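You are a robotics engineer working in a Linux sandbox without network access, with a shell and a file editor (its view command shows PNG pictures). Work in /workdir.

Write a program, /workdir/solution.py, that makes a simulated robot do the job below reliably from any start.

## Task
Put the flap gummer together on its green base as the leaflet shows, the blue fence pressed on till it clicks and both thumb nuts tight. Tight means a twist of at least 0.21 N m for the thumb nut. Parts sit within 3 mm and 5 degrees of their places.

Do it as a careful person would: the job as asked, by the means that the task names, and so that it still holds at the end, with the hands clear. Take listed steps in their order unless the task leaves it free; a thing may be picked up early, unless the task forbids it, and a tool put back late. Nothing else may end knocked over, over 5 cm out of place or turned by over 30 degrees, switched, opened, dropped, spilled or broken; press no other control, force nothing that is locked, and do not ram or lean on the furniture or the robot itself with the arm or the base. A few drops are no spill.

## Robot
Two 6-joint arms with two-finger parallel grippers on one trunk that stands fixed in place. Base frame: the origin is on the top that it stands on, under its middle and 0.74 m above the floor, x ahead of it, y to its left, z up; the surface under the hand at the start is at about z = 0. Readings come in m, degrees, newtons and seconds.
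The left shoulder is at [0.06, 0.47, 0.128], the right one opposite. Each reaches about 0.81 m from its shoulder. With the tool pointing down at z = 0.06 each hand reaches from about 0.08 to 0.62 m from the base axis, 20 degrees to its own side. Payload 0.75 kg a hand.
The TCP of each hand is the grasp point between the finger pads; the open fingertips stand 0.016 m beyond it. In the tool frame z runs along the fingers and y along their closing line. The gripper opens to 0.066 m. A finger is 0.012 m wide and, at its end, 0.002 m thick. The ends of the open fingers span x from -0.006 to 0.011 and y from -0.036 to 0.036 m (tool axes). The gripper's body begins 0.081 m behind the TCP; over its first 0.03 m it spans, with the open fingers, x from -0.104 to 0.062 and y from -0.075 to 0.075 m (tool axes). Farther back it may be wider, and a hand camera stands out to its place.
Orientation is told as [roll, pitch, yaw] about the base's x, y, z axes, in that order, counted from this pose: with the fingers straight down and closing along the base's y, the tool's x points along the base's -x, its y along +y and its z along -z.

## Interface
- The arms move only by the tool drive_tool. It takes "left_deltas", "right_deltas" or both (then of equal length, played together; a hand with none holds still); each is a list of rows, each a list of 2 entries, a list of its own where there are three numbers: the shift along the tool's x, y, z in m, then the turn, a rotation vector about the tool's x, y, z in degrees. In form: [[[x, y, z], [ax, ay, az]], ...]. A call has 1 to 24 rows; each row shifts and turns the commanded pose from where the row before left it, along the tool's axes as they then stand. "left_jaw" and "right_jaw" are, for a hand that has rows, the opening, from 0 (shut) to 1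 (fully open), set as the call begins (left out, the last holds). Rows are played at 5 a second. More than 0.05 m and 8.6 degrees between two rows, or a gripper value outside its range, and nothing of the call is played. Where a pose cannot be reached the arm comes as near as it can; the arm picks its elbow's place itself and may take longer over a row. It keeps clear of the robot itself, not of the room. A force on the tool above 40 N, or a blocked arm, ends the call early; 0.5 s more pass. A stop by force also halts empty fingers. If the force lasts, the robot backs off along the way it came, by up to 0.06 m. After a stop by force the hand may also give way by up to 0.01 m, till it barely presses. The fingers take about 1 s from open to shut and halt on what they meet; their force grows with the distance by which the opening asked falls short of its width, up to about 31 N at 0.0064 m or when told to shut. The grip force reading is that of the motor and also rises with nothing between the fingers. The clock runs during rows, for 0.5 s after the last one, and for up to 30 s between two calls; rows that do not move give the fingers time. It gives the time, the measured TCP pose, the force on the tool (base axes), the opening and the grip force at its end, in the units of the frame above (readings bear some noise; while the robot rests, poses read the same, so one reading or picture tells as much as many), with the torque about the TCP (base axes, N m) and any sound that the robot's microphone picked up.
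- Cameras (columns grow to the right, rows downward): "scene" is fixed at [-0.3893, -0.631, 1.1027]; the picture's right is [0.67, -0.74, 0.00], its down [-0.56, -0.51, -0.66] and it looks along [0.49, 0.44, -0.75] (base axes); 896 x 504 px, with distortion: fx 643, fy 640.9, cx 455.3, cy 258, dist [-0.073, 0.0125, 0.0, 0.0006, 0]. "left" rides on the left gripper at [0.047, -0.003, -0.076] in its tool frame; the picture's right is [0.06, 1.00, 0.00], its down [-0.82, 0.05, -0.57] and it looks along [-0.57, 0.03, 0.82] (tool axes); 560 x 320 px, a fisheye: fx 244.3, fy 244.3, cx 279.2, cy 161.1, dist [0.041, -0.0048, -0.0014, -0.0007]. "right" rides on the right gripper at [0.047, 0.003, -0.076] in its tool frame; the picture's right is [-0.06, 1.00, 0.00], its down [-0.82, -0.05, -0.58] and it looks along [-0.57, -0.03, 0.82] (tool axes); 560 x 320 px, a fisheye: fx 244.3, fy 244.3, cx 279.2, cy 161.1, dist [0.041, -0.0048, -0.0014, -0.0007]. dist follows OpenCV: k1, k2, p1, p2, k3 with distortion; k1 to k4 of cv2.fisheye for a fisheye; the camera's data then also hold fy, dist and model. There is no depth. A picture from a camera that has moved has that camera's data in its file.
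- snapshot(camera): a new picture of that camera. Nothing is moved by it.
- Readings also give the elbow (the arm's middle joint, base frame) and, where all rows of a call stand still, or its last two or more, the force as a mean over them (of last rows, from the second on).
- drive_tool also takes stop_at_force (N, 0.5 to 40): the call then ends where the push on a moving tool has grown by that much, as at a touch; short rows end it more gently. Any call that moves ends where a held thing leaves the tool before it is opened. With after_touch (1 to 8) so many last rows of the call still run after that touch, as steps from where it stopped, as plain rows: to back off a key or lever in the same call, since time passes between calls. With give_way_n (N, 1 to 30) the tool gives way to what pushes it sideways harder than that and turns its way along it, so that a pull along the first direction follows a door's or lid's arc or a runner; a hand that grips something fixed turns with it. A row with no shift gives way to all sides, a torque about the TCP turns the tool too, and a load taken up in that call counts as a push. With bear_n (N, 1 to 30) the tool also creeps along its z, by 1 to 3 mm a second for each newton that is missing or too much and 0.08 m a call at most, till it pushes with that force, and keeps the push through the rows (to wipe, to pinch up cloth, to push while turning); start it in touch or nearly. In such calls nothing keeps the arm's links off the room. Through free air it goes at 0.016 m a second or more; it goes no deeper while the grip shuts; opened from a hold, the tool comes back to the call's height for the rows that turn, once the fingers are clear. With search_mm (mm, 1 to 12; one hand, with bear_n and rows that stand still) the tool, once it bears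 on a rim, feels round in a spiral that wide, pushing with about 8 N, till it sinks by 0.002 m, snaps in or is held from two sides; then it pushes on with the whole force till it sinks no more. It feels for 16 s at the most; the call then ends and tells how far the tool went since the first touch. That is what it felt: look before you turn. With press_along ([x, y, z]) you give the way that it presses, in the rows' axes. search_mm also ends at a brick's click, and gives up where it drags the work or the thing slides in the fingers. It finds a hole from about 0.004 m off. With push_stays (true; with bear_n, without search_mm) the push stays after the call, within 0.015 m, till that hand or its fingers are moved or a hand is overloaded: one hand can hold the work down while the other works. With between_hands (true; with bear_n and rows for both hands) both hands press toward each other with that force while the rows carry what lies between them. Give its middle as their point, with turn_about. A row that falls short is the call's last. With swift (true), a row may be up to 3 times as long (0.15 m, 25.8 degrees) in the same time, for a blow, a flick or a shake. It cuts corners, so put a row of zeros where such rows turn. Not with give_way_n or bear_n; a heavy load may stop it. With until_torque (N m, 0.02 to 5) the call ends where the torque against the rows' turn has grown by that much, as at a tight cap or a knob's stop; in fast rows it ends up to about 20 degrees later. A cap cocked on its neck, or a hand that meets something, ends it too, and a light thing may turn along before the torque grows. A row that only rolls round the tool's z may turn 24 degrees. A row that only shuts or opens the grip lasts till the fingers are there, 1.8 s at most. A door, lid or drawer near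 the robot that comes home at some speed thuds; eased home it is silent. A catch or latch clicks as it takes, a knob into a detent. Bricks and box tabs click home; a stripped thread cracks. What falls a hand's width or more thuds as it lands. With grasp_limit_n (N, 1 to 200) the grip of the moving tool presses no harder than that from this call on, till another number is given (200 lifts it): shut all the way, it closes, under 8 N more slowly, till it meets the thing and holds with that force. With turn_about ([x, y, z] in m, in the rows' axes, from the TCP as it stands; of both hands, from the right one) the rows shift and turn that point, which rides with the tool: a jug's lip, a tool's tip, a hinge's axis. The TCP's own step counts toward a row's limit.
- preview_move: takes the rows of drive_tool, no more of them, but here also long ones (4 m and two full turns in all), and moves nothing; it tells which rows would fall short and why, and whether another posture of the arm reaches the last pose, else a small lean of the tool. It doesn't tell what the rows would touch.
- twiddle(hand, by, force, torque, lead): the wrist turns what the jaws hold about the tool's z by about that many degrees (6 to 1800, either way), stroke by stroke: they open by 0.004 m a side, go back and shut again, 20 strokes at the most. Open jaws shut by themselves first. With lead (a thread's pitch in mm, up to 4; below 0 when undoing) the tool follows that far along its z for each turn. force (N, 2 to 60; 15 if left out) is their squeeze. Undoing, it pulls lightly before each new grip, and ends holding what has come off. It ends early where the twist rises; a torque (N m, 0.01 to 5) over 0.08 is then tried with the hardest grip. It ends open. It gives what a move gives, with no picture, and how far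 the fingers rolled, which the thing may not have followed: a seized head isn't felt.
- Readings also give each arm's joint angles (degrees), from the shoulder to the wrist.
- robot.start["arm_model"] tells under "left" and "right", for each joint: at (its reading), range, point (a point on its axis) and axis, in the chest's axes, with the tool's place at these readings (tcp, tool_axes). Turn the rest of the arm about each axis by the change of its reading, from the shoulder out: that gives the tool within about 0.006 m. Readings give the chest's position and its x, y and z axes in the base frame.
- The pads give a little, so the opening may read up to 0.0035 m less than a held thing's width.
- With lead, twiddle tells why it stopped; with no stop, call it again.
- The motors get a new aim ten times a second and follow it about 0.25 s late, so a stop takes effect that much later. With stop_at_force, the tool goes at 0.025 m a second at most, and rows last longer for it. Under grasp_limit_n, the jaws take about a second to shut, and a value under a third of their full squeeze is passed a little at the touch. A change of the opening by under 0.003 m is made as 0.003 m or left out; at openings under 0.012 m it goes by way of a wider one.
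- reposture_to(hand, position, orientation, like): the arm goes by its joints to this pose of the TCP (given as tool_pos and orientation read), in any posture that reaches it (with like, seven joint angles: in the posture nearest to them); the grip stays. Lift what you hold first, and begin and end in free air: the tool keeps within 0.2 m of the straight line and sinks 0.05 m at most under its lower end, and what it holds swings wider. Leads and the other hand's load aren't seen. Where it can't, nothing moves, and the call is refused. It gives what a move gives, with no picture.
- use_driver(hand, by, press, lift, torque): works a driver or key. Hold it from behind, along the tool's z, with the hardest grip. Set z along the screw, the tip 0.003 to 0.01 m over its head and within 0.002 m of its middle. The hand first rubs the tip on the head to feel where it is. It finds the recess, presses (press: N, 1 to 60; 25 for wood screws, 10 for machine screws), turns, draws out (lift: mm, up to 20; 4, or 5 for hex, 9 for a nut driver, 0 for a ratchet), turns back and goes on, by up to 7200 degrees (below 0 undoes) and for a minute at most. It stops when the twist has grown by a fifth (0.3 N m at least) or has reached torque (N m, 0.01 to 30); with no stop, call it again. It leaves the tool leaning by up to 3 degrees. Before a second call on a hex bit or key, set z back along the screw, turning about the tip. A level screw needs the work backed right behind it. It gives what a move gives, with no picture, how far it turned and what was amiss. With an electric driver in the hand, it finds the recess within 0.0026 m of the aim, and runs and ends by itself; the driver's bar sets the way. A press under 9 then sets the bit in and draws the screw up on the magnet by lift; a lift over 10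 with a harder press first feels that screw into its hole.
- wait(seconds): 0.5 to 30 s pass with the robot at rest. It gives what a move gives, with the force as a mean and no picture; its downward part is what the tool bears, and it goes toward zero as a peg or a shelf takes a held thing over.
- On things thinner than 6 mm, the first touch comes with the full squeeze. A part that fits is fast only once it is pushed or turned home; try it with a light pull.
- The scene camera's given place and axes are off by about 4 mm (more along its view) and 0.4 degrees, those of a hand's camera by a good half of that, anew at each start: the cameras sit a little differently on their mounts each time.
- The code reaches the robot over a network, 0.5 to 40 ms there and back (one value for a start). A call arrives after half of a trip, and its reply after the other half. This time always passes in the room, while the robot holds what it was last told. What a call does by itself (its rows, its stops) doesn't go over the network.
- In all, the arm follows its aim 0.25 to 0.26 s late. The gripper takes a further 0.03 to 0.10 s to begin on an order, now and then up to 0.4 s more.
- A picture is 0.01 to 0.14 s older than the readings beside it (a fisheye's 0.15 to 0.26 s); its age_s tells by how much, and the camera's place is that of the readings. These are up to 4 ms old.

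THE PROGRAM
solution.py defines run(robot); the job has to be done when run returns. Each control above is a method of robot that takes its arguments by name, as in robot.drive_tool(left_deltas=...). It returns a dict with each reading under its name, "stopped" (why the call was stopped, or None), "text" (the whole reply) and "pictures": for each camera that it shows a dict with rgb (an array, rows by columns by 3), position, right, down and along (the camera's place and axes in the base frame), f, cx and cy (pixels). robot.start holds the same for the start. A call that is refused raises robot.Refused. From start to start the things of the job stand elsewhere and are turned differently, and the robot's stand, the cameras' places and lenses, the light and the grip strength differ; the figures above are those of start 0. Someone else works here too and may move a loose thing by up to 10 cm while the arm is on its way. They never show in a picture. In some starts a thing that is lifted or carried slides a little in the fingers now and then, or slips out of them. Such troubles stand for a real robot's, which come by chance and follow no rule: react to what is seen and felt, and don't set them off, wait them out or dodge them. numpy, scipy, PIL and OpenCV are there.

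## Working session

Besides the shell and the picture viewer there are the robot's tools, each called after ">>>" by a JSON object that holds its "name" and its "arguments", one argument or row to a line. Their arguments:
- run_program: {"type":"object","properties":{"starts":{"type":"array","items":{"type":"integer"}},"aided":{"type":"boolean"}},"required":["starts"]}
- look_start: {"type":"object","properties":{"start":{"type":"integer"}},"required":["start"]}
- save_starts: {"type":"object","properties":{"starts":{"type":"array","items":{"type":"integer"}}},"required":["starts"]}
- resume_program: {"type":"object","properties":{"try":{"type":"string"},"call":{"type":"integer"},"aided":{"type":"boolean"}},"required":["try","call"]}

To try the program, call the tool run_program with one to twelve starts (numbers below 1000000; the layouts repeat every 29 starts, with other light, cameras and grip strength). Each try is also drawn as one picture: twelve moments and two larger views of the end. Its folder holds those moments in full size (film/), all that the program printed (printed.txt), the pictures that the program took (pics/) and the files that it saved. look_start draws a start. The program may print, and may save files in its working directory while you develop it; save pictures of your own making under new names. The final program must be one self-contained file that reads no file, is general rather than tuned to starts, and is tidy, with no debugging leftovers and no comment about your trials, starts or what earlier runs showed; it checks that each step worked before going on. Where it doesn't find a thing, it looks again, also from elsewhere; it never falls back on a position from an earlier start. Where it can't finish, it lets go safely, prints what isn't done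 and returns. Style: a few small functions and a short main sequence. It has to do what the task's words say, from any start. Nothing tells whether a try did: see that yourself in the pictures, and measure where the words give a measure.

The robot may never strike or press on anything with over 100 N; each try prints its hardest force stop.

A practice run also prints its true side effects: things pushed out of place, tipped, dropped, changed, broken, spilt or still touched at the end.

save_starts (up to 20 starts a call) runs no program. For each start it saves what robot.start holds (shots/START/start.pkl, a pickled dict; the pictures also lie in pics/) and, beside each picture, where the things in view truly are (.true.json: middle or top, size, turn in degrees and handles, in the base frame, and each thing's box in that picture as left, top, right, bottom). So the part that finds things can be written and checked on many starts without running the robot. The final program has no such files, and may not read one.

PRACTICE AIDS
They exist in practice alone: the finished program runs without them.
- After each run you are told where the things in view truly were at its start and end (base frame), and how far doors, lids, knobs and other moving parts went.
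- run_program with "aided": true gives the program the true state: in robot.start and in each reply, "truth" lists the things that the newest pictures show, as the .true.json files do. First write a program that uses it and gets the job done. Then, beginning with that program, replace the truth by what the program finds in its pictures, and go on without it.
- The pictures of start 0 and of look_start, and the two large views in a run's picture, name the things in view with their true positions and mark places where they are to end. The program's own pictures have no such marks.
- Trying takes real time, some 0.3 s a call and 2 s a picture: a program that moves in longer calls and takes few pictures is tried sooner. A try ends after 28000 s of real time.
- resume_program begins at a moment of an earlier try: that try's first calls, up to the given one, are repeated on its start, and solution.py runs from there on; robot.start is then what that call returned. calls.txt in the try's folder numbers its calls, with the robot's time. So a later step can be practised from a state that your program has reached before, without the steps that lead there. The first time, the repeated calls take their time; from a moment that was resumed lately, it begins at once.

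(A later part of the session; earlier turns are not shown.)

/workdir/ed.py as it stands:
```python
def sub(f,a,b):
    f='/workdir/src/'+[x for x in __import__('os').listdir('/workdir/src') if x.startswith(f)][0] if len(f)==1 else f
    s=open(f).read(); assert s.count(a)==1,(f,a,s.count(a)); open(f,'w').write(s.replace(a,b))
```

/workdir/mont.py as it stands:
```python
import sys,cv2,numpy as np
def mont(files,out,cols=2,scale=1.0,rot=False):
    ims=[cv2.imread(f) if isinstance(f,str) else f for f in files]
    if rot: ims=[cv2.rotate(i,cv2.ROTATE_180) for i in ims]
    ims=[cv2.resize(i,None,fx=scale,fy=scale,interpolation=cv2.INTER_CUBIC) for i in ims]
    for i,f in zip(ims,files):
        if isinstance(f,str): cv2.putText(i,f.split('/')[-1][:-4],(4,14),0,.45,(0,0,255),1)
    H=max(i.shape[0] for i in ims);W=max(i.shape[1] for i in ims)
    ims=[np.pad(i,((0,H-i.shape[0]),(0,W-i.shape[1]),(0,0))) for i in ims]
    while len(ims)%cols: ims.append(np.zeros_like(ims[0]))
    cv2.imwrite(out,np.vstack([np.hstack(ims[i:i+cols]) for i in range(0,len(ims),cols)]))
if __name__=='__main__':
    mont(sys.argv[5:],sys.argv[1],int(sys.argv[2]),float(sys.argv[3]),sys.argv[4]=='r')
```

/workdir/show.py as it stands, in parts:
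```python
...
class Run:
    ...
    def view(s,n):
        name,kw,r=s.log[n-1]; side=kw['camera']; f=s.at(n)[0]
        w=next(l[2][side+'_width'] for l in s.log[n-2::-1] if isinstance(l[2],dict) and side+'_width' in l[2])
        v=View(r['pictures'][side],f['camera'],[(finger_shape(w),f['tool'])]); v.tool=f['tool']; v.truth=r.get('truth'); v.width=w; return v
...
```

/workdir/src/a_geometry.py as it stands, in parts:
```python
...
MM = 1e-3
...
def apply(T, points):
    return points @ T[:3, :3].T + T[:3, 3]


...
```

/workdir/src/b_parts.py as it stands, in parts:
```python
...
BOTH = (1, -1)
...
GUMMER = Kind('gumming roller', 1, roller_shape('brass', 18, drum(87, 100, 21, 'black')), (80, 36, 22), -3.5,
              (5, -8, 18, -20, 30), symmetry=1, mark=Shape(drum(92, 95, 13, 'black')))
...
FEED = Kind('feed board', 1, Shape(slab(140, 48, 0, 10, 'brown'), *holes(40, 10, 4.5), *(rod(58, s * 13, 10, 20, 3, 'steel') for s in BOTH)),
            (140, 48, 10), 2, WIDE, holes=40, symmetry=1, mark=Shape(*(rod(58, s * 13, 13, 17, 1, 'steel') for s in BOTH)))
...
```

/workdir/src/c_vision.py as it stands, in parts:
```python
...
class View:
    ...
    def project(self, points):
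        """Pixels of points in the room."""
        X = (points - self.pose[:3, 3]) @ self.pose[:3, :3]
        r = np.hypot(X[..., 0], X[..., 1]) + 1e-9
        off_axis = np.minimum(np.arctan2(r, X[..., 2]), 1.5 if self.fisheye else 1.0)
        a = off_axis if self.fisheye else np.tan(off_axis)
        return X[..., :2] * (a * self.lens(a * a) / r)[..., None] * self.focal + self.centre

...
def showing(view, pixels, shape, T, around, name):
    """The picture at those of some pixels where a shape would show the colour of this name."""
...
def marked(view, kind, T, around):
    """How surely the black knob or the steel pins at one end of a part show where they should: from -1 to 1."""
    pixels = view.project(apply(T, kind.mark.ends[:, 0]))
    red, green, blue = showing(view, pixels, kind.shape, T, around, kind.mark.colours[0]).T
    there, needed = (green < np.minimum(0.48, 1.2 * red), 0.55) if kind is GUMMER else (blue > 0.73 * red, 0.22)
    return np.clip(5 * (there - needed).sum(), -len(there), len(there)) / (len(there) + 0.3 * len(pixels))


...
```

```bash
cd /workdir && cat src/h_handling.py; cat spy.py; cat resume.py; cat ed.py
```

```text
# ---------------------------------------------------------------- handling

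def holds(arm):
    return arm.part is not None and -5 * MM < arm.width - arm.span < 3 * MM


def pinched(held, grip):
    """The pose in the hand nearest to held that the fingers allow: they centre a part and turn it square to them."""
    return step(vector(held @ grip) * [1, 0, 1, 0, 1, 0]) @ inv(grip)


def follow(bench, arm, part):
    """Look at a lying part and bring its pose up to date."""
    kind, view, around = part.kind, arm.look(), bench.bodies(part.middle, part)
    for slide in (3, 8):
        fit = fit_either_way(view, kind, part.pose, around, slide, slide, 0.7 + 2 * kind.rolls)
        say('   follow %.2f %.2f %d' % (fit.share, fit.colour, fit.count), inv(part.pose) @ fit.pose)  # dev
        if fit.share > 0.55 and fit.colour > 0.2 and fit.count > 40:
            part.pose = level(kind, fit.pose)
            return
    bench.forget(part)
    raise Trouble(f'the {kind.name} is not where it was')


def clear_rise(bench, arm):
    """How far to lift the hand so that it is free, with its part off any post."""
    if arm.part and clearance(apply(arm.tool @ arm.held, arm.part.shape.dots)[None], 0, [Thing(POSTS, bench.base)])[0] < 0:
        return max(POSTS.high[2] + 0.015 - (arm.tool @ arm.held)[2, 3] + arm.part.kind.rise, LIFT)
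    return LIFT


def pick(bench, move):
    arm, part, kind = move.arm, move.part, move.part.kind
    planned, turn, arm.grip, arm.span = part.pose, kind.turns[move.turn], kind.grips[move.grip], kind.widths[move.grip]
    bench.travel(arm, arm.inverse(raised(part.pose @ turn @ arm.grip, LIFT)), jaw=opening(arm.span))
    for height in (24 * MM, 5 * MM):
        follow(bench, arm, part)
        if norm(planned[:2, 3] - part.middle[:2]) > 0.016 or abs(wrap(heading(planned) - heading(part.pose))) > 10 * DEG:
            raise Trouble(f'the {kind.name} has been moved')
        arm.glide(raised(part.pose @ turn @ arm.grip, height), pace=7 * MM, hold=1)
    follow(bench, arm, part)
    grasp = part.pose @ turn @ arm.grip
    upright = inv(grasp) @ flat(*grasp[:3, 3])
    arm.trim(grasp @ upright, upright, 1.2 * MM)
    for _ in range(3):
        if abs(arm.tool[2, 3] - grasp[2, 3]) > 1.2 * MM:
            arm.dip(arm.tool[2, 3] - grasp[2, 3], learn=True)
    say('   grasp miss', inv(arm.tool) @ grasp)  # dev
    arm.play(hold=2, jaw=0)
    arm.part, arm.held = part, pinched(inv(arm.tool) @ part.pose @ turn, arm.grip)
    say('   width %.1f' % (arm.width / MM), arm.held @ arm.grip)  # dev
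    if not holds(arm):
        raise Trouble(f'the fingers missed the {kind.name}')
    arm.glide(raised(arm.tool, clear_rise(bench, arm)), pace=12 * MM, learn=False, hold=1)
    check_hold(bench, arm, arm.look(), 1.5)


def check_hold(bench, arm, view, doubt=0.6):
    """See how the part sits in the fingers; it may have slid."""
    if not holds(arm):
        raise Trouble(f'the {arm.part.kind.name} has slipped out')
    held = pinched(arm.held, arm.grip)
    body, around = [(arm.part.shape, arm.tool @ held)], bench.bodies(arm.tool[:3, 3])
    fit = fit_pose(view, body, seen_from(held, spread([doubt, 0.3, doubt], [0.3, doubt, 0.3])), around, coarse=False)
    say('   held %.2f %d' % (fit.share, fit.count), inv(arm.tool) @ fit.pose @ arm.grip)  # dev
    if fit.share < 0.75:
        wide = fit_pose(view, body, seen_from(held, spread([4, 0.4, 4], [0.4, 6, 0.4])), around)
        if wide.share > max(fit.share + 0.2, 0.55) and wide.count > 1.3 * fit.count:
            say('   held WIDE %.2f %d' % (wide.share, wide.count), inv(arm.tool) @ wide.pose @ arm.grip)  # dev
            fit = wide
    arm.held = inv(arm.tool) @ fit.pose


def withdraw(arm, opening, rise):
    """Open the fingers and draw them straight up."""
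    start = arm.tool
    arm.play(hold=2, jaw=opening)
    say('   opened', inv(start) @ arm.tool, arm.reply[arm.side + '_grasp_force'])  # dev
    arm.glide(raised(start, 0.02), pace=5 * MM, learn=False)
    arm.glide(raised(start, rise), pace=15 * MM, learn=False, hold=1)


def release(arm, rise):
    """Ease off, let go and draw back."""
    arm.steer([arm.q])
    part, arm.part = arm.part, None
    part.pose = level(part.kind, arm.tool @ arm.held)
    withdraw(arm, arm.span + (6 if part.kind.rolls else 9) * MM, rise)


def height(arm, goal):
    """How high the held part is over a goal."""
    return (inv(goal) @ arm.tool @ arm.held)[2, 3]


def lower(arm, goal, force):
    """Take the held part straight down toward a goal, till it bears on something."""
    aim = height(arm, goal)
    while arm.push < force and aim > -10 * MM:
        aim = max(aim - 12 * MM, min(aim - 2.5 * MM, -1 * MM))
        arm.glide(raised(goal @ inv(arm.held), aim), pace=4.5 * MM, learn=False)
        say('   lowered %.0f' % (aim / MM), inv(goal) @ arm.tool @ arm.held, brief(arm.reply, arm.side))  # dev


def put_down(bench, arm, goal):
    bench.travel(arm, arm.inverse(raised(goal @ inv(arm.held), LIFT)))
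    check_hold(bench, arm, arm.look())
    arm.glide(raised(goal @ inv(arm.held), 10 * MM))
    lower(arm, raised(goal, 1.5 * MM), 5)
    release(arm, LIFT)


def view_of_base(bench, arm, view, base, around):
    fit = fit_base(bench, view, base, seen_from(inv(arm.tool) @ base, spread(2, 0.25)), around)
    say('   base %.2f %d' % (fit.share, fit.count), inv(base) @ fit.pose)  # dev
    return fit


def line_up(bench, arm, entry, base):
    """Bring the held part just over the pose entry on the base; gives the base's pose as seen from there."""
    for _ in range(5):
        view = arm.look()
        check_hold(bench, arm, view)
        fit = view_of_base(bench, arm, view, base, [(arm.part.shape, arm.tool @ arm.held)])
        if fit.share < 0.45:
            raise Trouble('the base does not show as it should')
        base = fit.pose
        miss = vector(inv(base @ entry) @ arm.tool @ arm.held)
        say('  over entry', step(miss))  # dev
        if 1.5 * MM < miss[2] < 9 * MM and norm(miss[:2]) < 4 * MM and norm(miss[3:5]) < 1.6 * DEG:
            break
        arm.glide(raised(base @ entry @ inv(arm.held), max(5 * MM, 0.15 * miss[2])), pace=6 * MM, hold=1)
    arm.trim(base @ entry, arm.held, 0.9 * MM)
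    return base


def slide_home(arm, goal):
    """Slide the held part down its guides, feeling for the way where it catches. Gives whether it got there."""
    felt = 0
    for catches in range(7):
        lower(arm, goal, 7)
        if height(arm, goal) < (1.3, 2.0, 3.0)[min(felt, 2)] * MM:
            return True
        felt += height(arm, goal) < 4 * MM
        if catches % 3 < 2:
            arm.bear(6, 4, search_mm=3 + catches % 3)
        else:
            aside = flat(yaw=2.4 * catches)[:3, 0] * 1.5 * MM
            arm.glide(pose(aside) @ raised(goal @ inv(arm.held), height(arm, goal) + 4 * MM), learn=False)
            arm.dip(7 * MM)
        say('  caught', catches, inv(goal) @ arm.tool @ arm.held, brief(arm.reply, arm.side))  # dev
    return False


def engage(bench, arm, seat, place):
    """Set the held part on its guides and slide it down them."""
    base, entry = bench.base, raised(place, seat.entry)
    for _ in range(2):
        base = line_up(bench, arm, entry, base)
        arm.dip(height(arm, base @ entry) + min(6 * MM, seat.entry - seat.stop))
        say('  dipped', inv(base @ entry) @ arm.tool @ arm.held, brief(arm.reply, arm.side))  # dev
        if slide_home(arm, base @ place @ seat.aim):
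            return
        arm.glide(raised(base @ entry @ inv(arm.held), 20 * MM), pace=5 * MM, learn=False, hold=1)
    raise Trouble(f'the {seat.kind.name} does not go onto its guides')


def press_fence(arm):
    """Press the fence till it clicks, no harder than that takes: it overhangs the board's posts."""
    for force in (8, 10, 12, 15, 18):
        if not arm.heard('snap'):
            arm.bear(force, 8)
    if not arm.heard('snap'):
        raise Trouble('the paper fence does not click')


def inspect(bench, arm, part, seat):
    """Look at a part that was let go on its seat, and bring its pose up to date. Gives whether it sits right."""
    view, place = arm.look(), raised(seat.pose, seat.stop * (seat.kind is NUT))
    base = view_of_base(bench, arm, view, bench.base, [(part.shape, bench.base @ place)])
    fit = fit_part(view, part.kind, base.pose @ place, bench.built(base.pose), 2, 2, 2)
    miss = vector(inv(base.pose @ place) @ fit.pose)
    say('  check base %.2f part %.2f %.2f %d' % (base.share, fit.share, fit.colour, fit.count), step(miss))  # dev
    if fit.share > 0.5:
        part.pose = bench.base @ inv(base.pose) @ fit.pose
    if base.share > 0.7:
        arm.note(view, base)
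        bench.base = calibrate(bench.arms, bench.base)
    return fit.share * fit.colour > 0.27 and norm(miss[:2]) < 2.4 * MM and miss[2] < 4.5 * MM and abs(miss[4]) < 4 * DEG


def insert(bench, move):
    arm, seat = move.arm, move.seat
    bench.travel(arm, arm.inverse(raised(move.goal @ inv(arm.held), seat.hover)))
    arm.sounds.clear()
    engage(bench, arm, seat, inv(bench.base) @ move.goal)
    if seat.kind is FENCE:
        press_fence(arm)
    release(arm, seat.hover)
    for _ in range(3):
        if inspect(bench, arm, move.part, seat):
            move.part.seat = seat
            return
        arm.glide(raised(arm.tool, 0.02), hold=1, jaw=0.066)
    raise Trouble(f'the {seat.kind.name} does not sit right')


def fill(bench, seat):
    """Carry the next part on the way to filling a seat. Gives whether it is filled."""
    for kind, near in [*bench.lost.items(), (seat.kind, bench.base[:3, 3])]:
        if missing(bench, kind) and (kind in bench.lost or not bench.loose(kind)):
            bench.lost.pop(kind, None)
            search(bench, kind, near)
    move = next_move(bench, seat)
    if move.part is None:
        bench.forget(bench.loose(seat.kind)[0])
        raise Trouble(f'no hand can take the {seat.kind.name}')
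    say(f'MOVE {move.part.kind.name} {move.arm.side} score {move.score:.1f} {"seat" if move.seat else "relay"} grip', move.part.kind.grips[move.grip] @ DOWN, 'from', move.part.pose, 'to', move.goal)  # dev
    pick(bench, move)
    if move.seat:
        insert(bench, move)
    else:
        put_down(bench, move.arm, move.goal)
    return bench.filled(seat)


# ---------------------------------------------------------------- thumb nuts

STROKE = 140 * DEG
ROUND_NUT = NUT.widths[0] + 12 * MM


def take_nut(bench, arm, seat, rise, heights=(0,)):
    """Bring the open fingers round a nut on its stud, by way of some heights, and shut them. Gives how high it stands."""
    for above in heights:
        view = arm.look()
        base = view_of_base(bench, arm, view, bench.base, []).pose
        fit = fit_pose(view, [(NUT.shape, base @ raised(seat.pose, rise))], spread([0.6, 0.6, 3], 0.3), bench.built(base, seat))
        rise = (inv(base @ seat.pose) @ fit.pose)[2, 3]
        aim = raised(flat(*fit.pose[:3, 3], heading(arm.tool @ DOWN)), above + 0.5 * MM) @ NUT.grips[0]
        say('   nut %.2f' % fit.share, inv(base @ seat.pose) @ fit.pose, 'aim', inv(arm.tool) @ aim)  # dev
        if fit.share < 0.4:
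            raise Trouble('the thumb nut does not show on its stud')
        if norm(aim[:3, 3] - arm.tool[:3, 3]) > 1.6 * MM:
            arm.glide(aim, pace=6 * MM, hold=1)
    arm.play(hold=1, jaw=0)
    if abs(arm.width - NUT.widths[0]) > 5 * MM:
        raise Trouble('the fingers missed the thumb nut')
    return rise


def pull_up(arm, idle):
    """Turn the nut on in small steps while it takes more twist, which counts beyond the wrist's friction idle.

    Gives whether it resists, and whether it is tight. Fingers that slip on it creep round it, and can do no more.
    """
    start, twists, most = arm.tool[:2, 3], [0], 0
    for steps in range(12):
        arm.roll(arm.command[5] + 4 * DEG, 5)
        twists.append(arm.twist - idle)
        most, slipping = max(most, np.mean(twists[-2:])), norm(arm.tool[:2, 3] - start) > 3 * MM
        if most > 0.33 or slipping or (steps > 3 and most < 0.1):
            break
    say('  twists', np.round(twists[1:], 2), 'idle %.2f' % idle, 'w', arm.width, 'slip' * bool(slipping), arm.reply[arm.side + '_grasp_force'])  # dev
    return most > 0.1, most > (0.25 if slipping else 0.33)


def run_down(bench, arm, seat, rise):
    """Spin a nut down its thread, stroke by stroke, till it bears."""
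    for _ in range(12):
        snug = arm.roll(STROKE, 13, until_torque=0.12)
        say('  stroke', (arm.read[5] / DEG).round(), arm.twist, arm.width, bool(snug))  # dev
        if snug or arm.width < NUT.widths[0] - 3 * MM:
            break
        arm.play(hold=1, jaw=ROUND_NUT)
        arm.roll(-STROKE, 23)
        rise = take_nut(bench, arm, seat, rise)


def tighten(bench, seat):
    """Take hold of a nut on its stud and pull it up, or first run it down. Gives whether it is tight."""
    tools = bench.base @ seat.pose @ NUT.turns @ NUT.grips[0]
    arm = max(bench.arms, key=lambda arm: ease(arm, tools, LIFT, ROUND_NUT, bench.room.things).max())
    bench.travel(arm, np.r_[arm.inverse(raised(tools[0], 0.05))[:5], -STROKE - 20 * DEG], jaw=ROUND_NUT)
    say(f'MOVE tighten nut {arm.side} score 0 turn')  # dev
    idle = []
    for angle in np.linspace(-STROKE - 15 * DEG, -STROKE, 4):
        arm.roll(angle, 6)
        idle.append(arm.twist)
    rise = take_nut(bench, arm, seat, seat.stop / 2, (0.018, 0, 0))
    snug, tight = pull_up(arm, np.mean(idle))
    if not snug:
        run_down(bench, arm, seat, rise)
    withdraw(arm, ROUND_NUT, LIFT)
    if tight and rise > 3.5 * MM:
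        raise Trouble('the thumb nut is stuck short of the tie bar')
    return tight


# ---------------------------------------------------------------- the job

def recover(bench):
    """After some trouble: raise the hands, and lay down what is still held."""
    for arm in bench.arms:
        if arm.part and not holds(arm):
            arm.part.pose = arm.tool @ arm.held
            bench.forget(arm.part)
            arm.part = None
        if not arm.part:
            arm.play(hold=2, jaw=max(arm.width + 8 * MM, 0.03))
        if arm.tool[2, 3] < 0.19:
            try:
                arm.glide(raised(arm.tool, clear_rise(bench, arm)), learn=False)
            except Trouble:
                arm.dip(-0.03)
        if arm.part:
            things = bench.obstacles()
            spots, scores = free_spots(bench, arm.part.kind, things, True)
            scores = scores + ease(arm, spots @ inv(arm.held), LIFT, opening(arm.span), things)
            put_down(bench, arm, spots[scores.argmax()])


def insist(bench, work, seat):
    """Repeat some work on a seat till it is done, recovering from each trouble."""
    checkpoint(bench, seat, work)  # dev
    troubles, calm = 0, True
    for _ in range(14):
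        try:
            if not calm:
                recover(bench)
            calm = True
            if work(bench, seat):
                return
        except Trouble as trouble:
            print(trouble)
            troubles, calm = troubles + 1, False
            if troubles == 6:
                break
    raise Trouble(f'giving up on the {seat.kind.name}')


def stand_back(bench):
    """Leave the hands empty and clear of the work."""
    for _ in range(3):
        try:
            recover(bench)
            for arm in bench.arms:
                bench.park(arm)
            return
        except Trouble as trouble:
            print(trouble)


def run(robot):
    bench = Bench(robot)
    steps = [*((fill, seat) for seat in LEAFLET), *((tighten, seat) for seat in LEAFLET if seat.kind is NUT)]
    try:
        find_base(bench)
        survey(bench)
        say('base', bench.base)  # dev
        for arm in bench.arms: say('offsets', (arm.offsets / DEG).round(1))  # dev
        for part in bench.parts: say(part.kind.name, part.pose)  # dev
        while steps:
            insist(bench, *steps[0])
            steps.pop(0)
    except Trouble as trouble:
        print(f'{trouble}; not done:', ', '.join(f'{work.__name__} {seat.kind.name}' for work, seat in steps))
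    stand_back(bench)

# ---- development only: logs every call
import pickle as _pickle, time as _time, traceback as _tb, io as _io, zlib as _zlib, base64 as _b64
np.set_printoptions(suppress=True, linewidth=200)
SPY = None
STATE = None
CHECK = {}
def say(*items):
    out = []
    for it in items:
        if isinstance(it, np.ndarray) and it.shape == (4, 4):
            v = vector(it); out.append('[%.1f %.1f %.1f | %.1f %.1f %.1f]' % (*(v[:3] / MM), *(v[3:] / DEG)))
        else: out.append(str(it))
    print('%4d' % (len(SPY.log) + SPY.first if SPY else 0), *out)
def brief(r, side):
    extra = {k: v for k, v in r.items() if v is not None and not k.startswith(('chest', 'left', 'right')) and k not in ('text', 't', 'truth', 'pictures')}
    return 'F %s %s' % (r[side + '_contact_force'], extra or '')
STEPS = [*((fill, seat) for seat in LEAFLET), *((tighten, seat) for seat in LEAFLET if seat.kind is NUT)]
def checkpoint(bench, seat, work):
    if SPY is None: return
    r = bench.room
    CHECK[STEPS.index((work, seat))] = dict(call=len(SPY.log) + SPY.first, base=bench.base, lost={k.name: v for k, v in bench.lost.items()},
        parts=[(p.kind.name, p.pose, LEAFLET.index(p.seat) if p.seat else None) for p in bench.parts],
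        arms=[{k: getattr(a, k).copy() if hasattr(getattr(a, k), 'copy') else getattr(a, k) for k in ('offsets', 'sightings', 'command', 'adrift', 'learned', 'mount', 'read', 'width')} for a in bench.arms],
        bare=np.packbits(r.bare), known=np.packbits(r.known), corner=r.corner, sheets=[t.pose for t in r.things[len(r.robot) + 1:]])
def restore(robot, st, start):
    robot.start = dict(start, **{k: v for k, v in robot.start.items() if k not in ('pictures', 'arm_model')})
    now = robot.start; robot.start = start
    b = Bench(robot); robot.start = now; r = b.room
    b.base, b.headroom = st['base'], 0.035
    KN = {k.name: k for k in KINDS}
    for name, T, seat in st['parts']:
        b.parts.append(Part(KN[name], T)); b.parts[-1].seat = None if seat is None else LEAFLET[seat]
    for a, d in zip(b.arms, st['arms']):
        a.take(now); a.__dict__.update(d)
    n = r.bare.size
    r.bare = np.unpackbits(st['bare'])[:n].reshape(r.bare.shape) > 0; r.known = np.unpackbits(st['known'])[:n].reshape(r.bare.shape) > 0
    r.corner = st['corner']; r.erase([])
    walls = Shape(box(0, 1000, -3000, 1000, -1000, 2000, 'table'), box(-3000, 1000, 0, 1000, -1000, 2000, 'table'))
    r.things = [*r.robot, Thing(walls, flat(*r.corner)), *(Thing(Shape(box(0, 100, -212, 212, 0, 305, 'white')), T) for T in st['sheets'])]
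    return b
class Spy:
    def __init__(s, robot):
        s.robot, s.start, s.Refused, s.log, s.first = robot, robot.start, robot.Refused, [], 0
    def __getattr__(s, name):
        def call(**kw):
            try:
                r = getattr(s.robot, name)(**kw)
            except s.Refused as e:
                s.log.append((name, kw, 'refused: %s' % e)); print('REFUSED', name, e); raise
            s.log.append((name, kw, r))
            if r.get('stopped') or any('sound' in k or 'heard' in k for k in r): say('!!', name, brief(r, kw.get('hand') or ('left' if 'left_deltas' in kw else 'right')))
            return r
        return call
FITS = []
_fit_pose = fit_pose
def fit_pose(view, bodies, doubt, around=(), coarse=True):
    fit = _fit_pose(view, bodies, doubt, around, coarse)
    if SPY is not None and view.fisheye:
        import sys
        names = {id(k.shape): k.name for k in (*KINDS, BASE)}
        pack = lambda bs: [(names.get(id(s)), T) for s, T in bs]
        f = sys._getframe(1); who = [f.f_code.co_name, f.f_back.f_code.co_name]
        FITS.append(dict(n=getattr(view, 'n', 0), who=who, camera=view.pose, tool=view.hiding[0][1] if view.hiding else None, bodies=pack(bodies), around=pack(around), doubt=doubt, coarse=coarse, pose=fit.pose, share=fit.share, count=fit.count))
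    return fit
_look = Arm.look
def _look2(self):
    v = _look(self); v.n = len(SPY.log) if SPY else 0
    return v
Arm.look = _look2
_run = run
def run(robot):
    global SPY
    SPY = Spy(robot); start = robot.start
    try:
        if STATE:
            st, start, first, last = _pickle.loads(_zlib.decompress(_b64.b64decode(STATE))); SPY.first = st['call']
            resumed(restore(SPY, st, start), first, last)
        else:
            _run(SPY)
    except Exception:
        print(_tb.format_exc())
    finally:
        print(' ' * 1500 + 'cpu', round(_time.process_time()), 'calls', len(SPY.log))
        _pickle.dump((start, SPY.log), open('log.pkl', 'wb')); _pickle.dump(CHECK, open('check.pkl', 'wb')); _pickle.dump(FITS, open('fits.pkl', 'wb'))
def resumed(bench, first, last):
    for work, seat in STEPS[first:last]:
        insist(bench, work, seat)
    stand_back(bench)
"""resume.py RUN FIRST [LAST] [extra.py]: builds a solution.py that goes on from a checkpoint"""
import sys,pickle,glob,zlib,base64,os
d=f'/workdir/runs/{sys.argv[1]}'; first=int(sys.argv[2]); last=int(sys.argv[3]) if len(sys.argv)>3 else 99
st=pickle.load(open(d+'/check.pkl','rb'))[first]; start=pickle.load(open(d+'/log.pkl','rb'))[0]
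for p in start['pictures'].values(): p['rgb']=p['rgb']//8*8
open('/workdir/state.py','w').write('STATE = %r\n'%base64.b64encode(zlib.compress(pickle.dumps((st,start,first,last)))))
os.system('/workdir/build.sh state.py '+' '.join(sys.argv[4:]))
print('try',os.path.basename(d),'call',st['call'],os.path.getsize('/workdir/solution.py'))
def sub(f,a,b):
    f='/workdir/src/'+[x for x in __import__('os').listdir('/workdir/src') if x.startswith(f)][0] if len(f)==1 else f
    s=open(f).read(); assert s.count(a)==1,(f,a,s.count(a)); open(f,'w').write(s.replace(a,b))
```

```bash
cd /workdir && cp -r src src_old7 && cat waytest2.py dev.py && ls runs | tail -50 && du -sh runs
```

```text
import dev
from show import *
if __name__=='__main__':
  for run in sys.argv[1:]:
    R=Run(run); seen=set(); out=[]
    for f in R.fits:
        name=f['bodies'][0][0]
        if name in('gumming roller','feed board') and (f['n'],name) not in seen and 'fit_part' in f['who']:
            seen.add((f['n'],name)); k=KN[name]
            if not f['n']: continue
            fs=[g for g in R.at(f['n']) if g['bodies'][0][0]==name]
            g=max(fs,key=lambda g:g['share']*g['count']**.5)
            if g['share']<0.45: continue
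            v=R.view(f['n']); ar=R.bodies(g,'around'); T=g['pose']
            tr=[t for t in v.truth or [] if t['name']==name]
            if not tr: continue
            if norm(T[:2,3]-tr[0]['centre'][:2])>0.03: continue
            d=wrap(heading(T)-tr[0]['yaw']*DEG+np.pi*(k is FEED))
            if abs(d)>2: T=T@flat(yaw=np.pi)
            a=marked(v,k,T,ar); b=marked(v,k,T@flat(yaw=np.pi),ar)
            out.append('%d%s%s %.1f/%.1f%s'%(f['n'],name[0],g['who'][1][:3],a,b,' <<<' if a-b<0.3 else ''))
    print(run,' | '.join(out),flush=True)
"""development helpers"""
import sys,pickle,cv2,numpy as np,glob,json,time
sys.path.insert(0,'/workdir')
from mont import mont
np.set_printoptions(precision=3,suppress=True,linewidth=170)
G={'say':lambda *a:0,'brief':lambda *a:0,'checkpoint':lambda *a:0}
for f in sorted(glob.glob('/workdir/src/[a-y]_*.py')):
    exec(compile(open(f).read(),f,'exec'),G)
globals().update({k:v for k,v in G.items() if not k.startswith('__')})
def draw(v,items,k=3,crop=None,around=(),im=None,rot=True):
    im=cv2.resize((200*v.image[...,::-1].clip(0,1.35)**.7).astype(np.uint8),None,fx=k,fy=k,interpolation=cv2.INTER_CUBIC)
    uv=Edges(v,items,around,gap=2,most=3000).pixels if items else []
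    for p in (np.array(uv)+.5)*k-.5: cv2.circle(im,tuple((p*16).round().astype(int)),12 if k>1.5 else 6,(0,0,255),-1,cv2.LINE_AA,4)
    if crop is not None and len(uv):
        lo=(np.maximum(uv.min(0)-crop,0)*k).astype(int); hi=((uv.max(0)+crop)*k).astype(int); im=im[lo[1]:hi[1],lo[0]:hi[0]]
    return cv2.rotate(im,cv2.ROTATE_180) if rot else im
def tool(r,h):
    T=np.eye(4);T[:3,:3]=Rotation.from_euler('xyz',r[h+'_orientation'],degrees=True).as_matrix();T[:3,3]=r[h+'_tool_pos'];return T@DOWN
def campose(p):
    u,_,v=np.linalg.svd(np.array([p['right'],p['down'],p['along']]).T); T=np.eye(4); T[:3,:3]=u@v; T[:3,3]=p['position']; return T
SV=[0,1,6,12,18,19,20,24,25,13,15,22]
def survey(s): return [l for l in pickle.load(open(f'/workdir/runs/008_start{s}/log.pkl','rb')) if 'pic' in l]
def start(s): return pickle.load(open(f'/workdir/shots/{s%29}/start.pkl','rb'))
class Fake:
    def __init__(s,st): s.start=st
    def snapshot(s,camera): return {'pictures':{camera:s.pic}}
def replay(arm,l):
    arm.take(l['r']); arm.robot.pic=l['pic']; return arm.look()
KN={k.name:k for k in KINDS}
def true_pose(t):
    k=KN[t['name']]; yaw=t['yaw']*DEG+(np.pi/2 if t['size'][0]<t['size'][1] else 0)
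    c=np.array(t['centre']); T=flat(*c,yaw)
    return T@pose(-(k.shape.low+k.shape.high)/2)
def truths(L):
    out={}
    for l in L:
        for t in l['truth'] or []: out[(t['name'],round(t['centre'][0],2),round(t['centre'][1],2))]=t
    return list(out.values())
def calibrated(s):
    base,off=pickle.load(open('/workdir/cal8.pkl','rb'))[s]; rb=Fake(start(s)); arms={h:Arm(rb,h) for h in('left','right')}
    for a,o in zip(arms.values(),off): a.offsets=o[:len(a.offsets)]
    return base,arms
def load(run):
    d=f'/workdir/runs/{run}'; return pickle.load(open(d+'/log.pkl','rb'))
def shots(run,offsets=None):
    """list of (arm side, view, tool, width, call number, truth) for every snapshot of a run"""
    st,log=load(run); rb=Fake(st); arms={h:Arm(rb,h) for h in('left','right')}; out=[]
    if offsets is not None:
        for a,o in zip(arms.values(),offsets): a.offsets=o
    for n,(name,kw,r) in enumerate(log):
        if name=='snapshot' and kw['camera'] in arms:
            a=arms[kw['camera']]; rb.pic=r['pictures'][a.side]; v=a.look(); v.tool,v.side,v.width,v.n,v.truth=a.tool,a.side,a.width,n+1,r.get('truth'); out.append(v)
        elif isinstance(r,dict) and 'left_width' in r:
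            for a in arms.values(): a.take(r)
    return out
def errors(parts,truth,shift=np.zeros(3)):
    out=[]; tr=[t for t in truth if t['name'] in KN]
    for p in parts:
        c=apply(p.pose,(p.shape.low+p.shape.high)/2)
        ts=[t for t in tr if t['name']==p.kind.name]
        if not ts: out.append(f'{p.kind.name}: no truth'); continue
        t=min(ts,key=lambda t:norm(c-t['centre'])); d=(c-t['centre'])/MM
        a=((heading(p.pose)-heading(true_pose(t)))/DEG+90)%180-90
        if norm(d[:2])>10 or abs(d[2])>6 or (abs(a)>4 and p.kind is not NUT): out.append(f'{p.kind.name}: {d.round()} {a:.0f}')
    return out
007_start27
008_start0
008_start1
008_start12
008_start13
008_start15
008_start18
008_start19
008_start20
008_start22
008_start24
008_start25
008_start6
009_start0
010_start1
010_start6
011_start0
012_start1
012_start6
013_start4
014_start4
015_start4
016_start0
016_start1
016_start12
016_start19
016_start22
016_start6
017_start1
017_start12
017_start22
017_start6
018_start22
019_start22
020_start11
020_start13
020_start14
020_start2
020_start5
020_start7
020_start8
020_start9
021_start0
022_start11
023_start10
023_start15
023_start16
023_start17
023_start18
023_start3
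4.3G	runs
```

```bash
cd /workdir && df -h /workdir | tail -1 && python - <<'E'
from ed import sub
sub('c','''    pixels = view.project(apply(T, kind.mark.ends[:, 0]))
    red, green, blue = showing(view, pixels, kind.shape, T, around, kind.mark.colours[0]).T
    there, needed = (green < np.minimum(0.48, 1.2 * red), 0.55) if kind is GUMMER else (blue > 0.73 * red, 0.22)
    return np.clip(5 * (there - needed).sum(), -len(there), len(there)) / (len(there) + 0.3 * len(pixels))
''','''    core = kind.mark.ends[:, 0]
    red, green, blue = showing(view, view.project(apply(T, core)), kind.shape, T, around, kind.mark.colours[0]).T
    there, needed = green < np.minimum(0.48, 1.2 * red), 0.55
    if kind is FEED:
        beside = np.vstack([core * [1, 1, 0] + [0, s * 8 * MM, kind.face[2]] for s in BOTH])
        board = showing(view, view.project(apply(T, beside)), kind.shape, T, around, kind.colour)
        there, needed = blue > max(0.73, 1.13 * np.median(np.r_[0.6, board[:, 2] / (board[:, 0] + 1e-3)])) * red, 0.22
    return np.clip(5 * (there - needed).sum(), -len(there), len(there)) / (len(there) + 0.3 * len(core))
''')
E
python waytest2.py 023_start15 023_start16 023_start17 023_start18 023_start3 020_start13 020_start14 020_start7 020_start9 021_start0 2>&1 | sed 's/ | /\n/g' | grep -E 'f(gat|rec|fol|ins)' | tr '\n' '|' | fold -w 200
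```

```text
/dev/vda        252G  5.9G   76G   8% /
271fins 0.0/-0.8|273fins 0.0/-0.8|241fins 0.5/0.0|233fins 0.0/-0.8|227fins 0.0/-0.8|43frec 0.8/-0.8|25frec 0.8/-0.8|29frec 0.8/-0.8|185ffol 0.0/-0.8|187ffol 0.0/-0.8|189ffol 0.0/-0.8|206fins 0.0/-0.8|
208fins 0.0/-0.8|40frec 0.8/-0.8|44frec 0.8/-0.8|42frec 0.8/-0.8|235ffol 0.0/-0.8|237ffol 0.0/-0.8|239ffol 0.0/-0.8|257fins 0.0/-0.8|46frec 0.8/-0.8|44frec 0.8/-0.8|48frec 0.8/-0.8|242ffol 0.0/-0.8|24
4ffol 0.0/-0.8|246ffol 0.0/-0.8|265fins 0.0/-0.8|26frec 0.8/-0.8|54frec 0.8/-0.8|60frec 0.8/-0.8|28frec -0.6/-0.8 <<<|236ffol 0.0/-0.8|238ffol 0.0/-0.8|240ffol 0.0/-0.8|259fins 0.0/-0.8|
```

```bash
cd /workdir && python waytest2.py 023_start15 023_start16 023_start17 023_start18 023_start3 023_start10 020_start13 020_start14 020_start7 020_start9 021_start0 2>&1 | cut -c1-600
```

```text
023_start15 33gfit 0.0/-0.8 | 44grec 0.8/0.0 | 57grec -0.6/-0.5 <<< | 27ffit 0.8/-0.7 | 42ffit 0.8/-0.8 | 57ffit 0.8/0.0 | 188gfit 0.0/-0.7 | 190gfit 0.0/-0.7 | 192gfit 0.0/-0.7 | 215gins 0.0/-0.7 | 218ffit 0.0/-0.8 | 220ffit 0.0/-0.8 | 222ffit 0.0/-0.6 | 271fins 0.0/-0.8 | 273fins 0.0/-0.8
023_start16 29grec 0.8/0.4 | 27gfit 0.8/-0.0 | 47gfit 0.8/0.6 <<< | 27ffit 0.8/-0.8 | 62ffit 0.8/-0.8 | 45ffit 0.8/-0.8 | 185gfit 0.8/0.0 | 187gfit 0.7/0.0 | 189gfit 0.8/0.0 | 214gins 0.8/0.0 | 216ffit 0.8/0.0 | 218ffit 0.8/0.0 | 220ffit 0.6/0.0 | 241fins 0.5/0.0
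023_start17 55grec 0.8/0.0 | 30gfit 0.8/-0.8 | 26ffit 0.8/-0.8 | 46ffit 0.8/-0.4 | 60ffit 0.8/-0.6 | 28ffit -0.8/-0.6 <<< | 179gfit 0.8/0.0 | 181gfit 0.8/0.0 | 183gfit 0.7/0.0 | 208gins 0.7/0.0 | 210ffit 0.0/-0.8 | 212ffit 0.0/-0.8 | 214ffit 0.0/-0.8 | 233fins 0.0/-0.8
023_start18 29grec 0.7/-0.7 | 52grec 0.8/-0.8 | 56gfit 0.8/-0.7 | 38grec 0.8/0.0 | 54ffit 0.8/-0.8 | 38ffit 0.8/-0.8 | 40ffit 0.8/-0.6 | 177gfit 0.8/0.0 | 179gfit 0.7/0.0 | 181gfit 0.7/0.0 | 199gins 0.8/0.0 | 201ffit 0.0/-0.8 | 203ffit 0.0/-0.8 | 205ffit 0.0/0.2 <<< | 227fins 0.0/-0.8
023_start3 54grec 0.8/-0.7 | 25grec 0.7/0.0 | 40gfit 0.8/-0.8 | 25ffit 0.8/-0.8 | 60ffit 0.8/-0.8 | 30ffit 0.8/-0.8 | 165gfit 0.8/0.0 | 167gfit 0.7/0.0 | 169gfit 0.7/0.0 | 193gins 0.7/0.0 | 198ffit 0.8/-0.8 | 202ffit 0.0/-0.8 | 207ffit 0.7/-0.8 | 211ffit 0.8/-0.6 | 215ffit 0.4/-0.8
023_start10 49gfit 0.8/-0.8 | 27gfit 0.6/0.0 | 53gfit 0.8/-0.8 | 49ffit 0.8/-0.8 | 40ffit 0.8/-0.8 | 29ffit 0.8/-0.8 | 154gfit 0.8/0.0 | 156gfit 0.8/0.0 | 158gfit 0.7/0.0 | 180gins 0.7/0.0 | 182ffit 0.0/-0.8 | 184ffit 0.0/-0.8 | 186ffit 0.0/-0.8 | 204fins 0.0/-0.8
020_start13 58grec 0.8/-0.8 | 31grec 0.8/-0.8 | 29grec 0.0/-0.8 | 53grec 0.8/-0.8 | 43frec 0.8/-0.8 | 25frec 0.8/-0.8 | 29frec 0.8/-0.8 | 160gfol 0.0/-0.8 | 162gfol 0.0/-0.8 | 164gfol 0.0/-0.7 | 183gins 0.0/-0.7 | 185ffol 0.0/-0.8 | 187ffol 0.0/-0.8 | 189ffol 0.0/-0.8 | 206fins 0.0/-0.8 | 208fins 0.0/-0.8
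020_start14 28grec 0.8/-0.1 | 44grec 0.8/0.3 | 40grec 0.0/-0.8 | 40frec 0.8/-0.8 | 44frec 0.8/-0.8 | 42frec 0.8/-0.8 | 205gfol 0.8/0.0 | 207gfol 0.8/0.0 | 209gfol 0.7/0.0 | 233gins 0.8/0.0 | 235ffol 0.0/-0.8 | 237ffol 0.0/-0.8 | 239ffol 0.0/-0.8 | 257fins 0.0/-0.8
020_start7 48grec 0.8/0.0 | 26grec 0.5/-0.7 | 44grec 0.8/-0.6 | 46frec 0.8/-0.8 | 44frec 0.8/-0.8 | 48frec 0.8/-0.8 | 217gfol 0.8/0.0 | 219gfol 0.7/0.0 | 221gfol 0.7/0.0 | 240gins 0.8/0.0 | 242ffol 0.0/-0.8 | 244ffol 0.0/-0.8 | 246ffol 0.0/-0.8 | 265fins 0.0/-0.8
020_start9 30grec 0.8/-0.8 | 56grec 0.8/-0.8 | 60grec 0.8/-0.8 | 26frec 0.8/-0.8 | 54frec 0.8/-0.8 | 60frec 0.8/-0.8 | 28frec -0.6/-0.8 <<< | 207gfol 0.7/0.0 | 209gfol 0.7/0.0 | 211gfol 0.7/0.0 | 233gins 0.7/0.0 | 236ffol 0.0/-0.8 | 238ffol 0.0/-0.8 | 240ffol 0.0/-0.8 | 259fins 0.0/-0.8
Traceback (most recent call last):
  File "/workdir/waytest2.py", line 5, in <module>
    R=Run(run); seen=set(); out=[]
  File "/workdir/show.py", line 5, in __init__
    d=f'/workdir/runs/{run}'; s.start,s.log=pickle.load(open(d+'/log.pkl','rb')); s.fits=pickle.load(open(d+'/fits.pkl','rb'))
                                                        ~~~~^^^^^^^^^^^^^^^^^^^
FileNotFoundError: [Errno 2] No such file or directory: '/workdir/runs/021_start0/log.pkl'
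```

```bash
cd /workdir && grep -h "held [01]" runs/02[0-3]_*/printed.txt | awk '{print $3}' | sort -n | uniq -c | head -20; grep -n "held 0.[0-4]" runs/02[0-3]_*/printed.txt | head -20; grep -h "follow" runs/02[0-3]_*/printed.txt | awk '{print $3}' | sort -n | uniq -c | head -30
```

```text
      2 0.04
      1 0.08
      1 0.23
      2 0.32
      1 0.37
      1 0.38
      1 0.41
      2 0.43
      2 0.44
      4 0.45
      1 0.46
      2 0.47
      3 0.48
      2 0.49
      2 0.50
      7 0.51
      3 0.52
      6 0.53
      4 0.54
      7 0.55
runs/020_start13/printed.txt:56: 101    held 0.38 100 [0.7 0.1 0.2 | 0.1 -0.9 -0.1]
runs/020_start13/printed.txt:89: 137    held 0.37 83 [-0.0 -0.0 0.0 | 0.0 0.1 -0.1]
runs/020_start13/printed.txt:332: 432    held 0.49 75 [-1.6 0.2 1.0 | -0.0 0.2 0.0]
runs/020_start2/printed.txt:55: 102    held 0.48 117 [1.5 0.1 -1.7 | 0.1 0.4 0.1]
runs/020_start2/printed.txt:89: 138    held 0.43 109 [0.8 0.0 -0.7 | -0.0 -0.4 -0.2]
runs/020_start5/printed.txt:134: 187    held 0.41 71 [0.3 0.2 -1.1 | -0.0 -5.4 -0.2]
runs/020_start5/printed.txt:362: 470    held 0.44 92 [0.1 -0.2 0.5 | 0.1 0.3 -0.3]
runs/020_start5/printed.txt:407: 534    held 0.45 92 [-0.0 0.1 0.2 | 0.0 -0.6 0.2]
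runs/020_start5/printed.txt:410: 536    held 0.44 91 [-0.1 0.0 0.3 | 0.0 -1.3 0.1]
runs/020_start7/printed.txt:346: 460    held 0.47 101 [1.3 -0.2 0.8 | 0.1 0.2 -0.2]
runs/020_start8/printed.txt:98: 163    held 0.23 65 [1.1 -0.1 -1.7 | -0.0 -1.1 -0.1]
runs/020_start9/printed.txt:78: 149    held 0.43 98 [-0.3 -0.1 0.5 | 0.1 -0.4 -0.4]
runs/020_start9/printed.txt:81: 151    held 0.45 100 [-0.2 -0.1 0.5 | 0.1 -0.3 -0.5]
runs/020_start9/printed.txt:289: 403    held 0.47 113 [1.7 -0.2 -1.9 | -0.1 -0.7 -0.1]
runs/023_start10/printed.txt:258: 320    held 0.49 217 [2.6 0.6 -4.6 | 0.2 -1.5 0.0]
runs/023_start15/printed.txt:165: 231    held 0.04 12 [1.5 -0.3 -0.7 | 0.1 -3.4 -0.1]
runs/023_start15/printed.txt:166: 233    held 0.08 30 [1.3 -0.4 -0.6 | 0.1 -3.6 0.1]
runs/023_start15/printed.txt:169: 235    held 0.04 11 [1.5 -0.2 -0.8 | 0.0 -3.7 -0.0]
runs/023_start15/printed.txt:194: 260    held 0.45 130 [1.5 -0.1 -2.5 | -0.0 -4.5 -0.1]
runs/023_start15/printed.txt:324: 411    held 0.32 125 [0.1 0.2 -1.8 | 0.1 -0.2 -0.1]
      1 0.26
      1 0.32
      1 0.35
      1 0.36
      1 0.39
      1 0.44
      1 0.45
      1 0.46
      2 0.47
      2 0.48
      3 0.49
      1 0.50
      1 0.53
      3 0.54
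      1 0.56
      1 0.57
      2 0.59
      3 0.61
      2 0.62
      2 0.63
      6 0.64
      1 0.65
      7 0.66
      5 0.67
      4 0.68
      8 0.69
     10 0.70
     12 0.72
     14 0.73
     11 0.74
```

```bash
cd /workdir && cat seg.sh; for r in 023_start15 023_start16 023_start17 023_start18; do echo == $r; awk '/MOVE paper fence/{f=1} f&&/MOVE bearing/{exit} f' runs/$r/printed.txt | grep -v "follow\|trim\|held\|base 0" | cut -c1-190 | head -24; done
```

```text
#!/bin/sh
awk -v a=$2 -v b=$3 '($1+0>=a && $1+0<=b) || ($1+0==0 && p) {print; p=1; next} {p=0}' /workdir/runs/$1/printed.txt | grep -v "${4:-trim\|follow\|!!\| bear \|  base }" | sed "s/{'stopped': 'stopped in row [0-9]* ([a-z]* hand): \([^;]*\);.*/\1/; s/{.*since the first touch/{/" | cut -c1-170
== 023_start15
 299 MOVE paper fence right score -6.5 relay grip [-0.6 0.0 21.8 | 0.0 -20.0 0.0] from [493.7 -33.1 0.0 | 0.0 0.0 32.3] to [235.8 -54.6 0.0 | 0.0 0.0 44.6]
 307    grasp miss [-1.2 0.1 -0.1 | -0.1 -0.4 0.4]
 308    width 12.9 [-3.1 0.0 -2.2 | 0.0 -0.9 0.0]
 314    lowered -1 [0.3 0.2 -0.6 | 0.0 -0.1 -0.1] F [-1.1, -0.6, 3.3] 
 315    lowered -4 [1.6 0.7 -0.7 | 0.2 -0.3 0.1] F [-1.5, -3.2, 8.5] 
 317    opened [-0.6 0.7 -0.0 | -0.2 -0.2 0.0] 0.1
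 319 MOVE paper fence left score -0.6 seat grip [-1.9 0.0 20.7 | 9.4 0.0 179.8] from [236.4 -53.4 0.9 | 0.0 0.0 44.7] to [248.9 158.2 62.0 | 0.0 0.0 0.8]
 329    grasp miss [0.3 -0.9 -1.1 | 0.0 0.3 0.0]
 330    width 12.9 [0.3 0.0 -1.2 | -0.0 0.2 0.0]
 334   over entry [3.0 -0.9 27.0 | -0.2 0.1 0.1]
 336   over entry [2.2 -0.3 4.4 | -0.1 -0.0 0.1]
 342   dipped [-0.3 0.9 -5.8 | 1.2 1.3 -0.2] F [0.3, 0.7, 0.4] 
 343    lowered -1 [1.2 0.1 -1.3 | 0.1 -0.0 0.1] F [2.8, -3.8, -0.9] 
 344    lowered -4 [0.6 -0.1 -2.3 | -0.1 -0.1 0.1] F [1.8, 1.3, 6.9] 
 345 !! drive_tool F [0.6, 1.1, 7.7] {'heard': 'snap'}
 345    lowered -6 [0.6 -0.1 -3.6 | -0.2 -0.2 0.0] F [0.6, 1.1, 7.7] {'heard': 'snap'}
 347    opened [0.3 0.3 0.1 | -0.2 0.1 -0.0] 0.1
== 023_start16
 266 MOVE paper fence right score -2.1 seat grip [4.0 0.0 20.1 | 0.0 6.0 0.0] from [426.8 -147.0 0.0 | 0.0 0.0 138.5] to [204.6 57.1 62.0 | 0.0 0.0 -0.1]
 276    grasp miss [-0.1 0.0 0.8 | -0.3 -0.4 0.2]
 277    width 12.9 [0.2 0.0 -1.6 | 0.0 -0.4 0.0]
 281   over entry [-4.6 -1.3 25.3 | -0.4 0.3 0.8]
 283   over entry [-1.7 -1.3 -0.5 | -0.4 -0.2 0.1]
 285   over entry [-3.3 -1.7 -0.5 | -0.4 0.4 0.2]
 287   over entry [-1.7 -2.9 0.5 | -0.6 0.0 0.2]
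 289   over entry [-2.0 -3.2 1.2 | -0.6 0.3 0.2]
 296   dipped [-1.2 2.2 -3.1 | 1.6 -1.5 0.1] F [3.0, 10.4, 10.2] 
 298       bear 6 {'search_mm': 3} F [-2.5, -6.7, -0.8]  
 298   caught 0 [-2.4 6.7 -5.3 | 1.8 -1.4 0.2] F [-2.5, -6.7, -0.8] 
 299    lowered -8 [-2.1 6.6 -5.2 | 1.2 0.0 0.2] F [-1.6, 1.6, 2.5] 
 300    lowered -10 [-1.7 3.9 -1.4 | 1.2 0.0 0.1] F [-0.1, 4.4, 1.9] 
 302       bear 8 {} F [-1.2, -4.4, 2.8]  
 304       bear 10 {} F [-2.1, -5.3, 3.3]  
 306       bear 12 {} F [-2.2, -4.9, 3.9]  
 308       bear 15 {} F [-2.1, -4.8, 3.8]  
 310       bear 18 {} F [-1.6, -2.5, 4.3]  
the paper fence does not click
 316    lowered -1 [0.5 -0.7 -1.8 | -0.7 0.3 0.0] F [0.2, -1.7, 8.6] 
 318    opened [-0.1 0.0 -0.4 | -0.0 0.1 -0.0] 0.0
 320 MOVE paper fence right score -2.1 seat grip [4.0 0.0 20.1 | 0.0 6.0 0.0] from [284.9 -188.0 0.1 | 0.0 0.0 -13.6] to [204.6 57.1 62.0 | 0.0 0.0 -0.1]
 330    grasp miss [-0.7 1.7 -1.1 | -1.2 -1.7 -0.3]
 331    width 12.9 [-0.9 0.0 -0.2 | 0.0 -1.7 0.0]
== 023_start17
 277 MOVE paper fence right score -6.2 relay grip [0.7 0.0 21.4 | 0.0 -13.0 0.0] from [308.9 -125.2 0.0 | 0.0 0.0 64.3] to [175.9 -7.5 0.0 | 0.0 0.0 165.9]
the paper fence has been moved
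 283 MOVE paper fence right score -6.6 relay grip [-0.7 0.0 21.4 | 20.4 0.0 178.8] from [324.3 -111.3 -0.5 | 0.0 0.0 62.2] to [175.3 -21.7 0.0 | 0.0 0.0 32.1]
the paper fence is not where it was
 290 MOVE paper fence right score -5.5 relay grip [3.0 0.0 20.0 | 0.0 0.0 0.0] from [354.3 -93.4 0.0 | 0.0 0.0 60.5] to [230.5 -98.6 0.0 | 0.0 0.0 90.3]
 299    grasp miss [0.2 1.5 1.1 | -0.1 0.1 -0.0]
 300    width 13.0 [-0.6 0.0 -0.6 | 0.0 -0.3 0.0]
 306    lowered -1 [0.4 -0.0 -0.7 | -0.2 0.1 0.2] F [0.5, -0.6, 5.4] 
 308    opened [0.1 -0.2 -0.0 | 0.1 -0.0 -0.0] 0.3
 310 MOVE paper fence left score -1.8 seat grip [-0.7 0.0 21.4 | 20.4 0.0 178.8] from [230.5 -98.2 0.8 | 0.0 0.0 90.5] to [252.4 108.6 62.0 | 0.0 0.0 0.7]
 320    grasp miss [0.4 -0.6 -0.0 | -0.1 0.0 -0.1]
 321    width 13.0 [-0.7 -0.0 -1.1 | 0.0 -0.4 0.0]
 325   over entry [0.9 -0.5 27.1 | -0.0 0.3 0.4]
 327   over entry [0.9 -0.6 5.4 | -0.3 0.2 0.1]
 328   dipped [0.3 0.5 -5.2 | 0.9 1.0 -0.0] F [-0.4, 1.3, 0.4] 
 329    lowered -1 [0.5 -0.1 -0.1 | 0.0 -0.1 0.0] F [2.8, -5.4, -1.0] 
 330    lowered -4 [0.9 -0.3 -1.7 | -0.2 -0.2 -0.1] F [0.5, -0.5, 4.7] 
 331    lowered -6 [0.9 -0.2 -2.1 | -0.3 -0.2 -0.1] F [0.8, 0.8, 8.1] 
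 332 !! drive_tool F [0.9, 1.0, 9.6] {'heard': 'snap'}
 333       bear 8 {} F [-0.6, 1.5, 6.1]  
 335    opened [-0.4 0.4 -0.0 | 0.0 -0.0 0.0] 0.0
== 023_start18
 250 MOVE paper fence right score -1.6 seat grip [4.0 0.0 20.1 | 0.0 6.0 0.0] from [161.0 -151.2 0.0 | 0.0 0.0 136.0] to [193.0 54.9 62.0 | 0.0 0.0 -0.0]
 258    grasp miss [-0.3 0.1 0.0 | -0.8 0.4 0.1]
 259    width 12.7 [-0.4 0.0 -0.7 | 0.0 0.4 0.0]
 263   over entry [-1.4 -1.2 27.6 | -0.1 -0.8 -0.1]
 265   over entry [-3.1 1.4 7.4 | 0.6 -0.8 0.0]
 268   dipped [-0.5 0.5 -2.2 | -0.1 -1.2 0.0] F [1.0, 2.9, 1.7] 
 269    lowered -1 [-0.2 0.8 0.9 | 0.2 -0.1 -0.0] F [-0.9, 1.0, 1.4] 
 270    lowered -4 [-0.0 0.8 -1.5 | 0.2 -0.1 0.1] F [0.2, 1.9, 1.7] 
 271    lowered -6 [0.1 1.3 -2.4 | 0.3 -0.1 0.1] F [0.2, 4.0, 5.6] 
 272    lowered -8 [0.1 1.8 -3.2 | 0.5 -0.0 -0.0] F [0.8, 4.8, 11.0] 
 274       bear 8 {} F [-2.5, -8.1, 2.7]  
 276       bear 10 {} F [-0.5, -1.2, 5.0]  
 278       bear 12 {} F [0.2, 1.7, 6.7]  
 280       bear 15 {} F [-1.4, -5.0, 3.7]  
 282       bear 18 {} F [1.2, -1.3, 7.0]  
the paper fence does not click
 288    lowered -1 [0.3 0.3 -1.2 | -0.0 -0.1 0.0] F [0.1, 0.9, 2.1] 
 289    lowered -4 [0.7 0.2 -2.2 | -0.0 -0.2 0.0] F [0.1, 0.8, 6.4] 
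 291    opened [-0.0 -0.4 -0.1 | 0.2 -0.0 -0.1] 0.2
 293 MOVE paper fence right score -1.6 seat grip [4.0 0.0 20.1 | 0.0 6.0 0.0] from [379.8 -252.6 -0.4 | 0.0 0.0 42.2] to [193.0 54.9 62.0 | 0.0 0.0 -0.0]
 300    grasp miss [-0.9 0.1 -0.2 | -0.0 -0.6 0.2]
 301    width 12.7 [-2.2 0.0 -2.1 | 0.0 -1.2 0.0]
 305   over entry [-0.8 -1.3 28.0 | 0.2 -0.2 0.4]
 307   over entry [0.7 1.6 7.1 | 0.3 -0.2 0.4]
```

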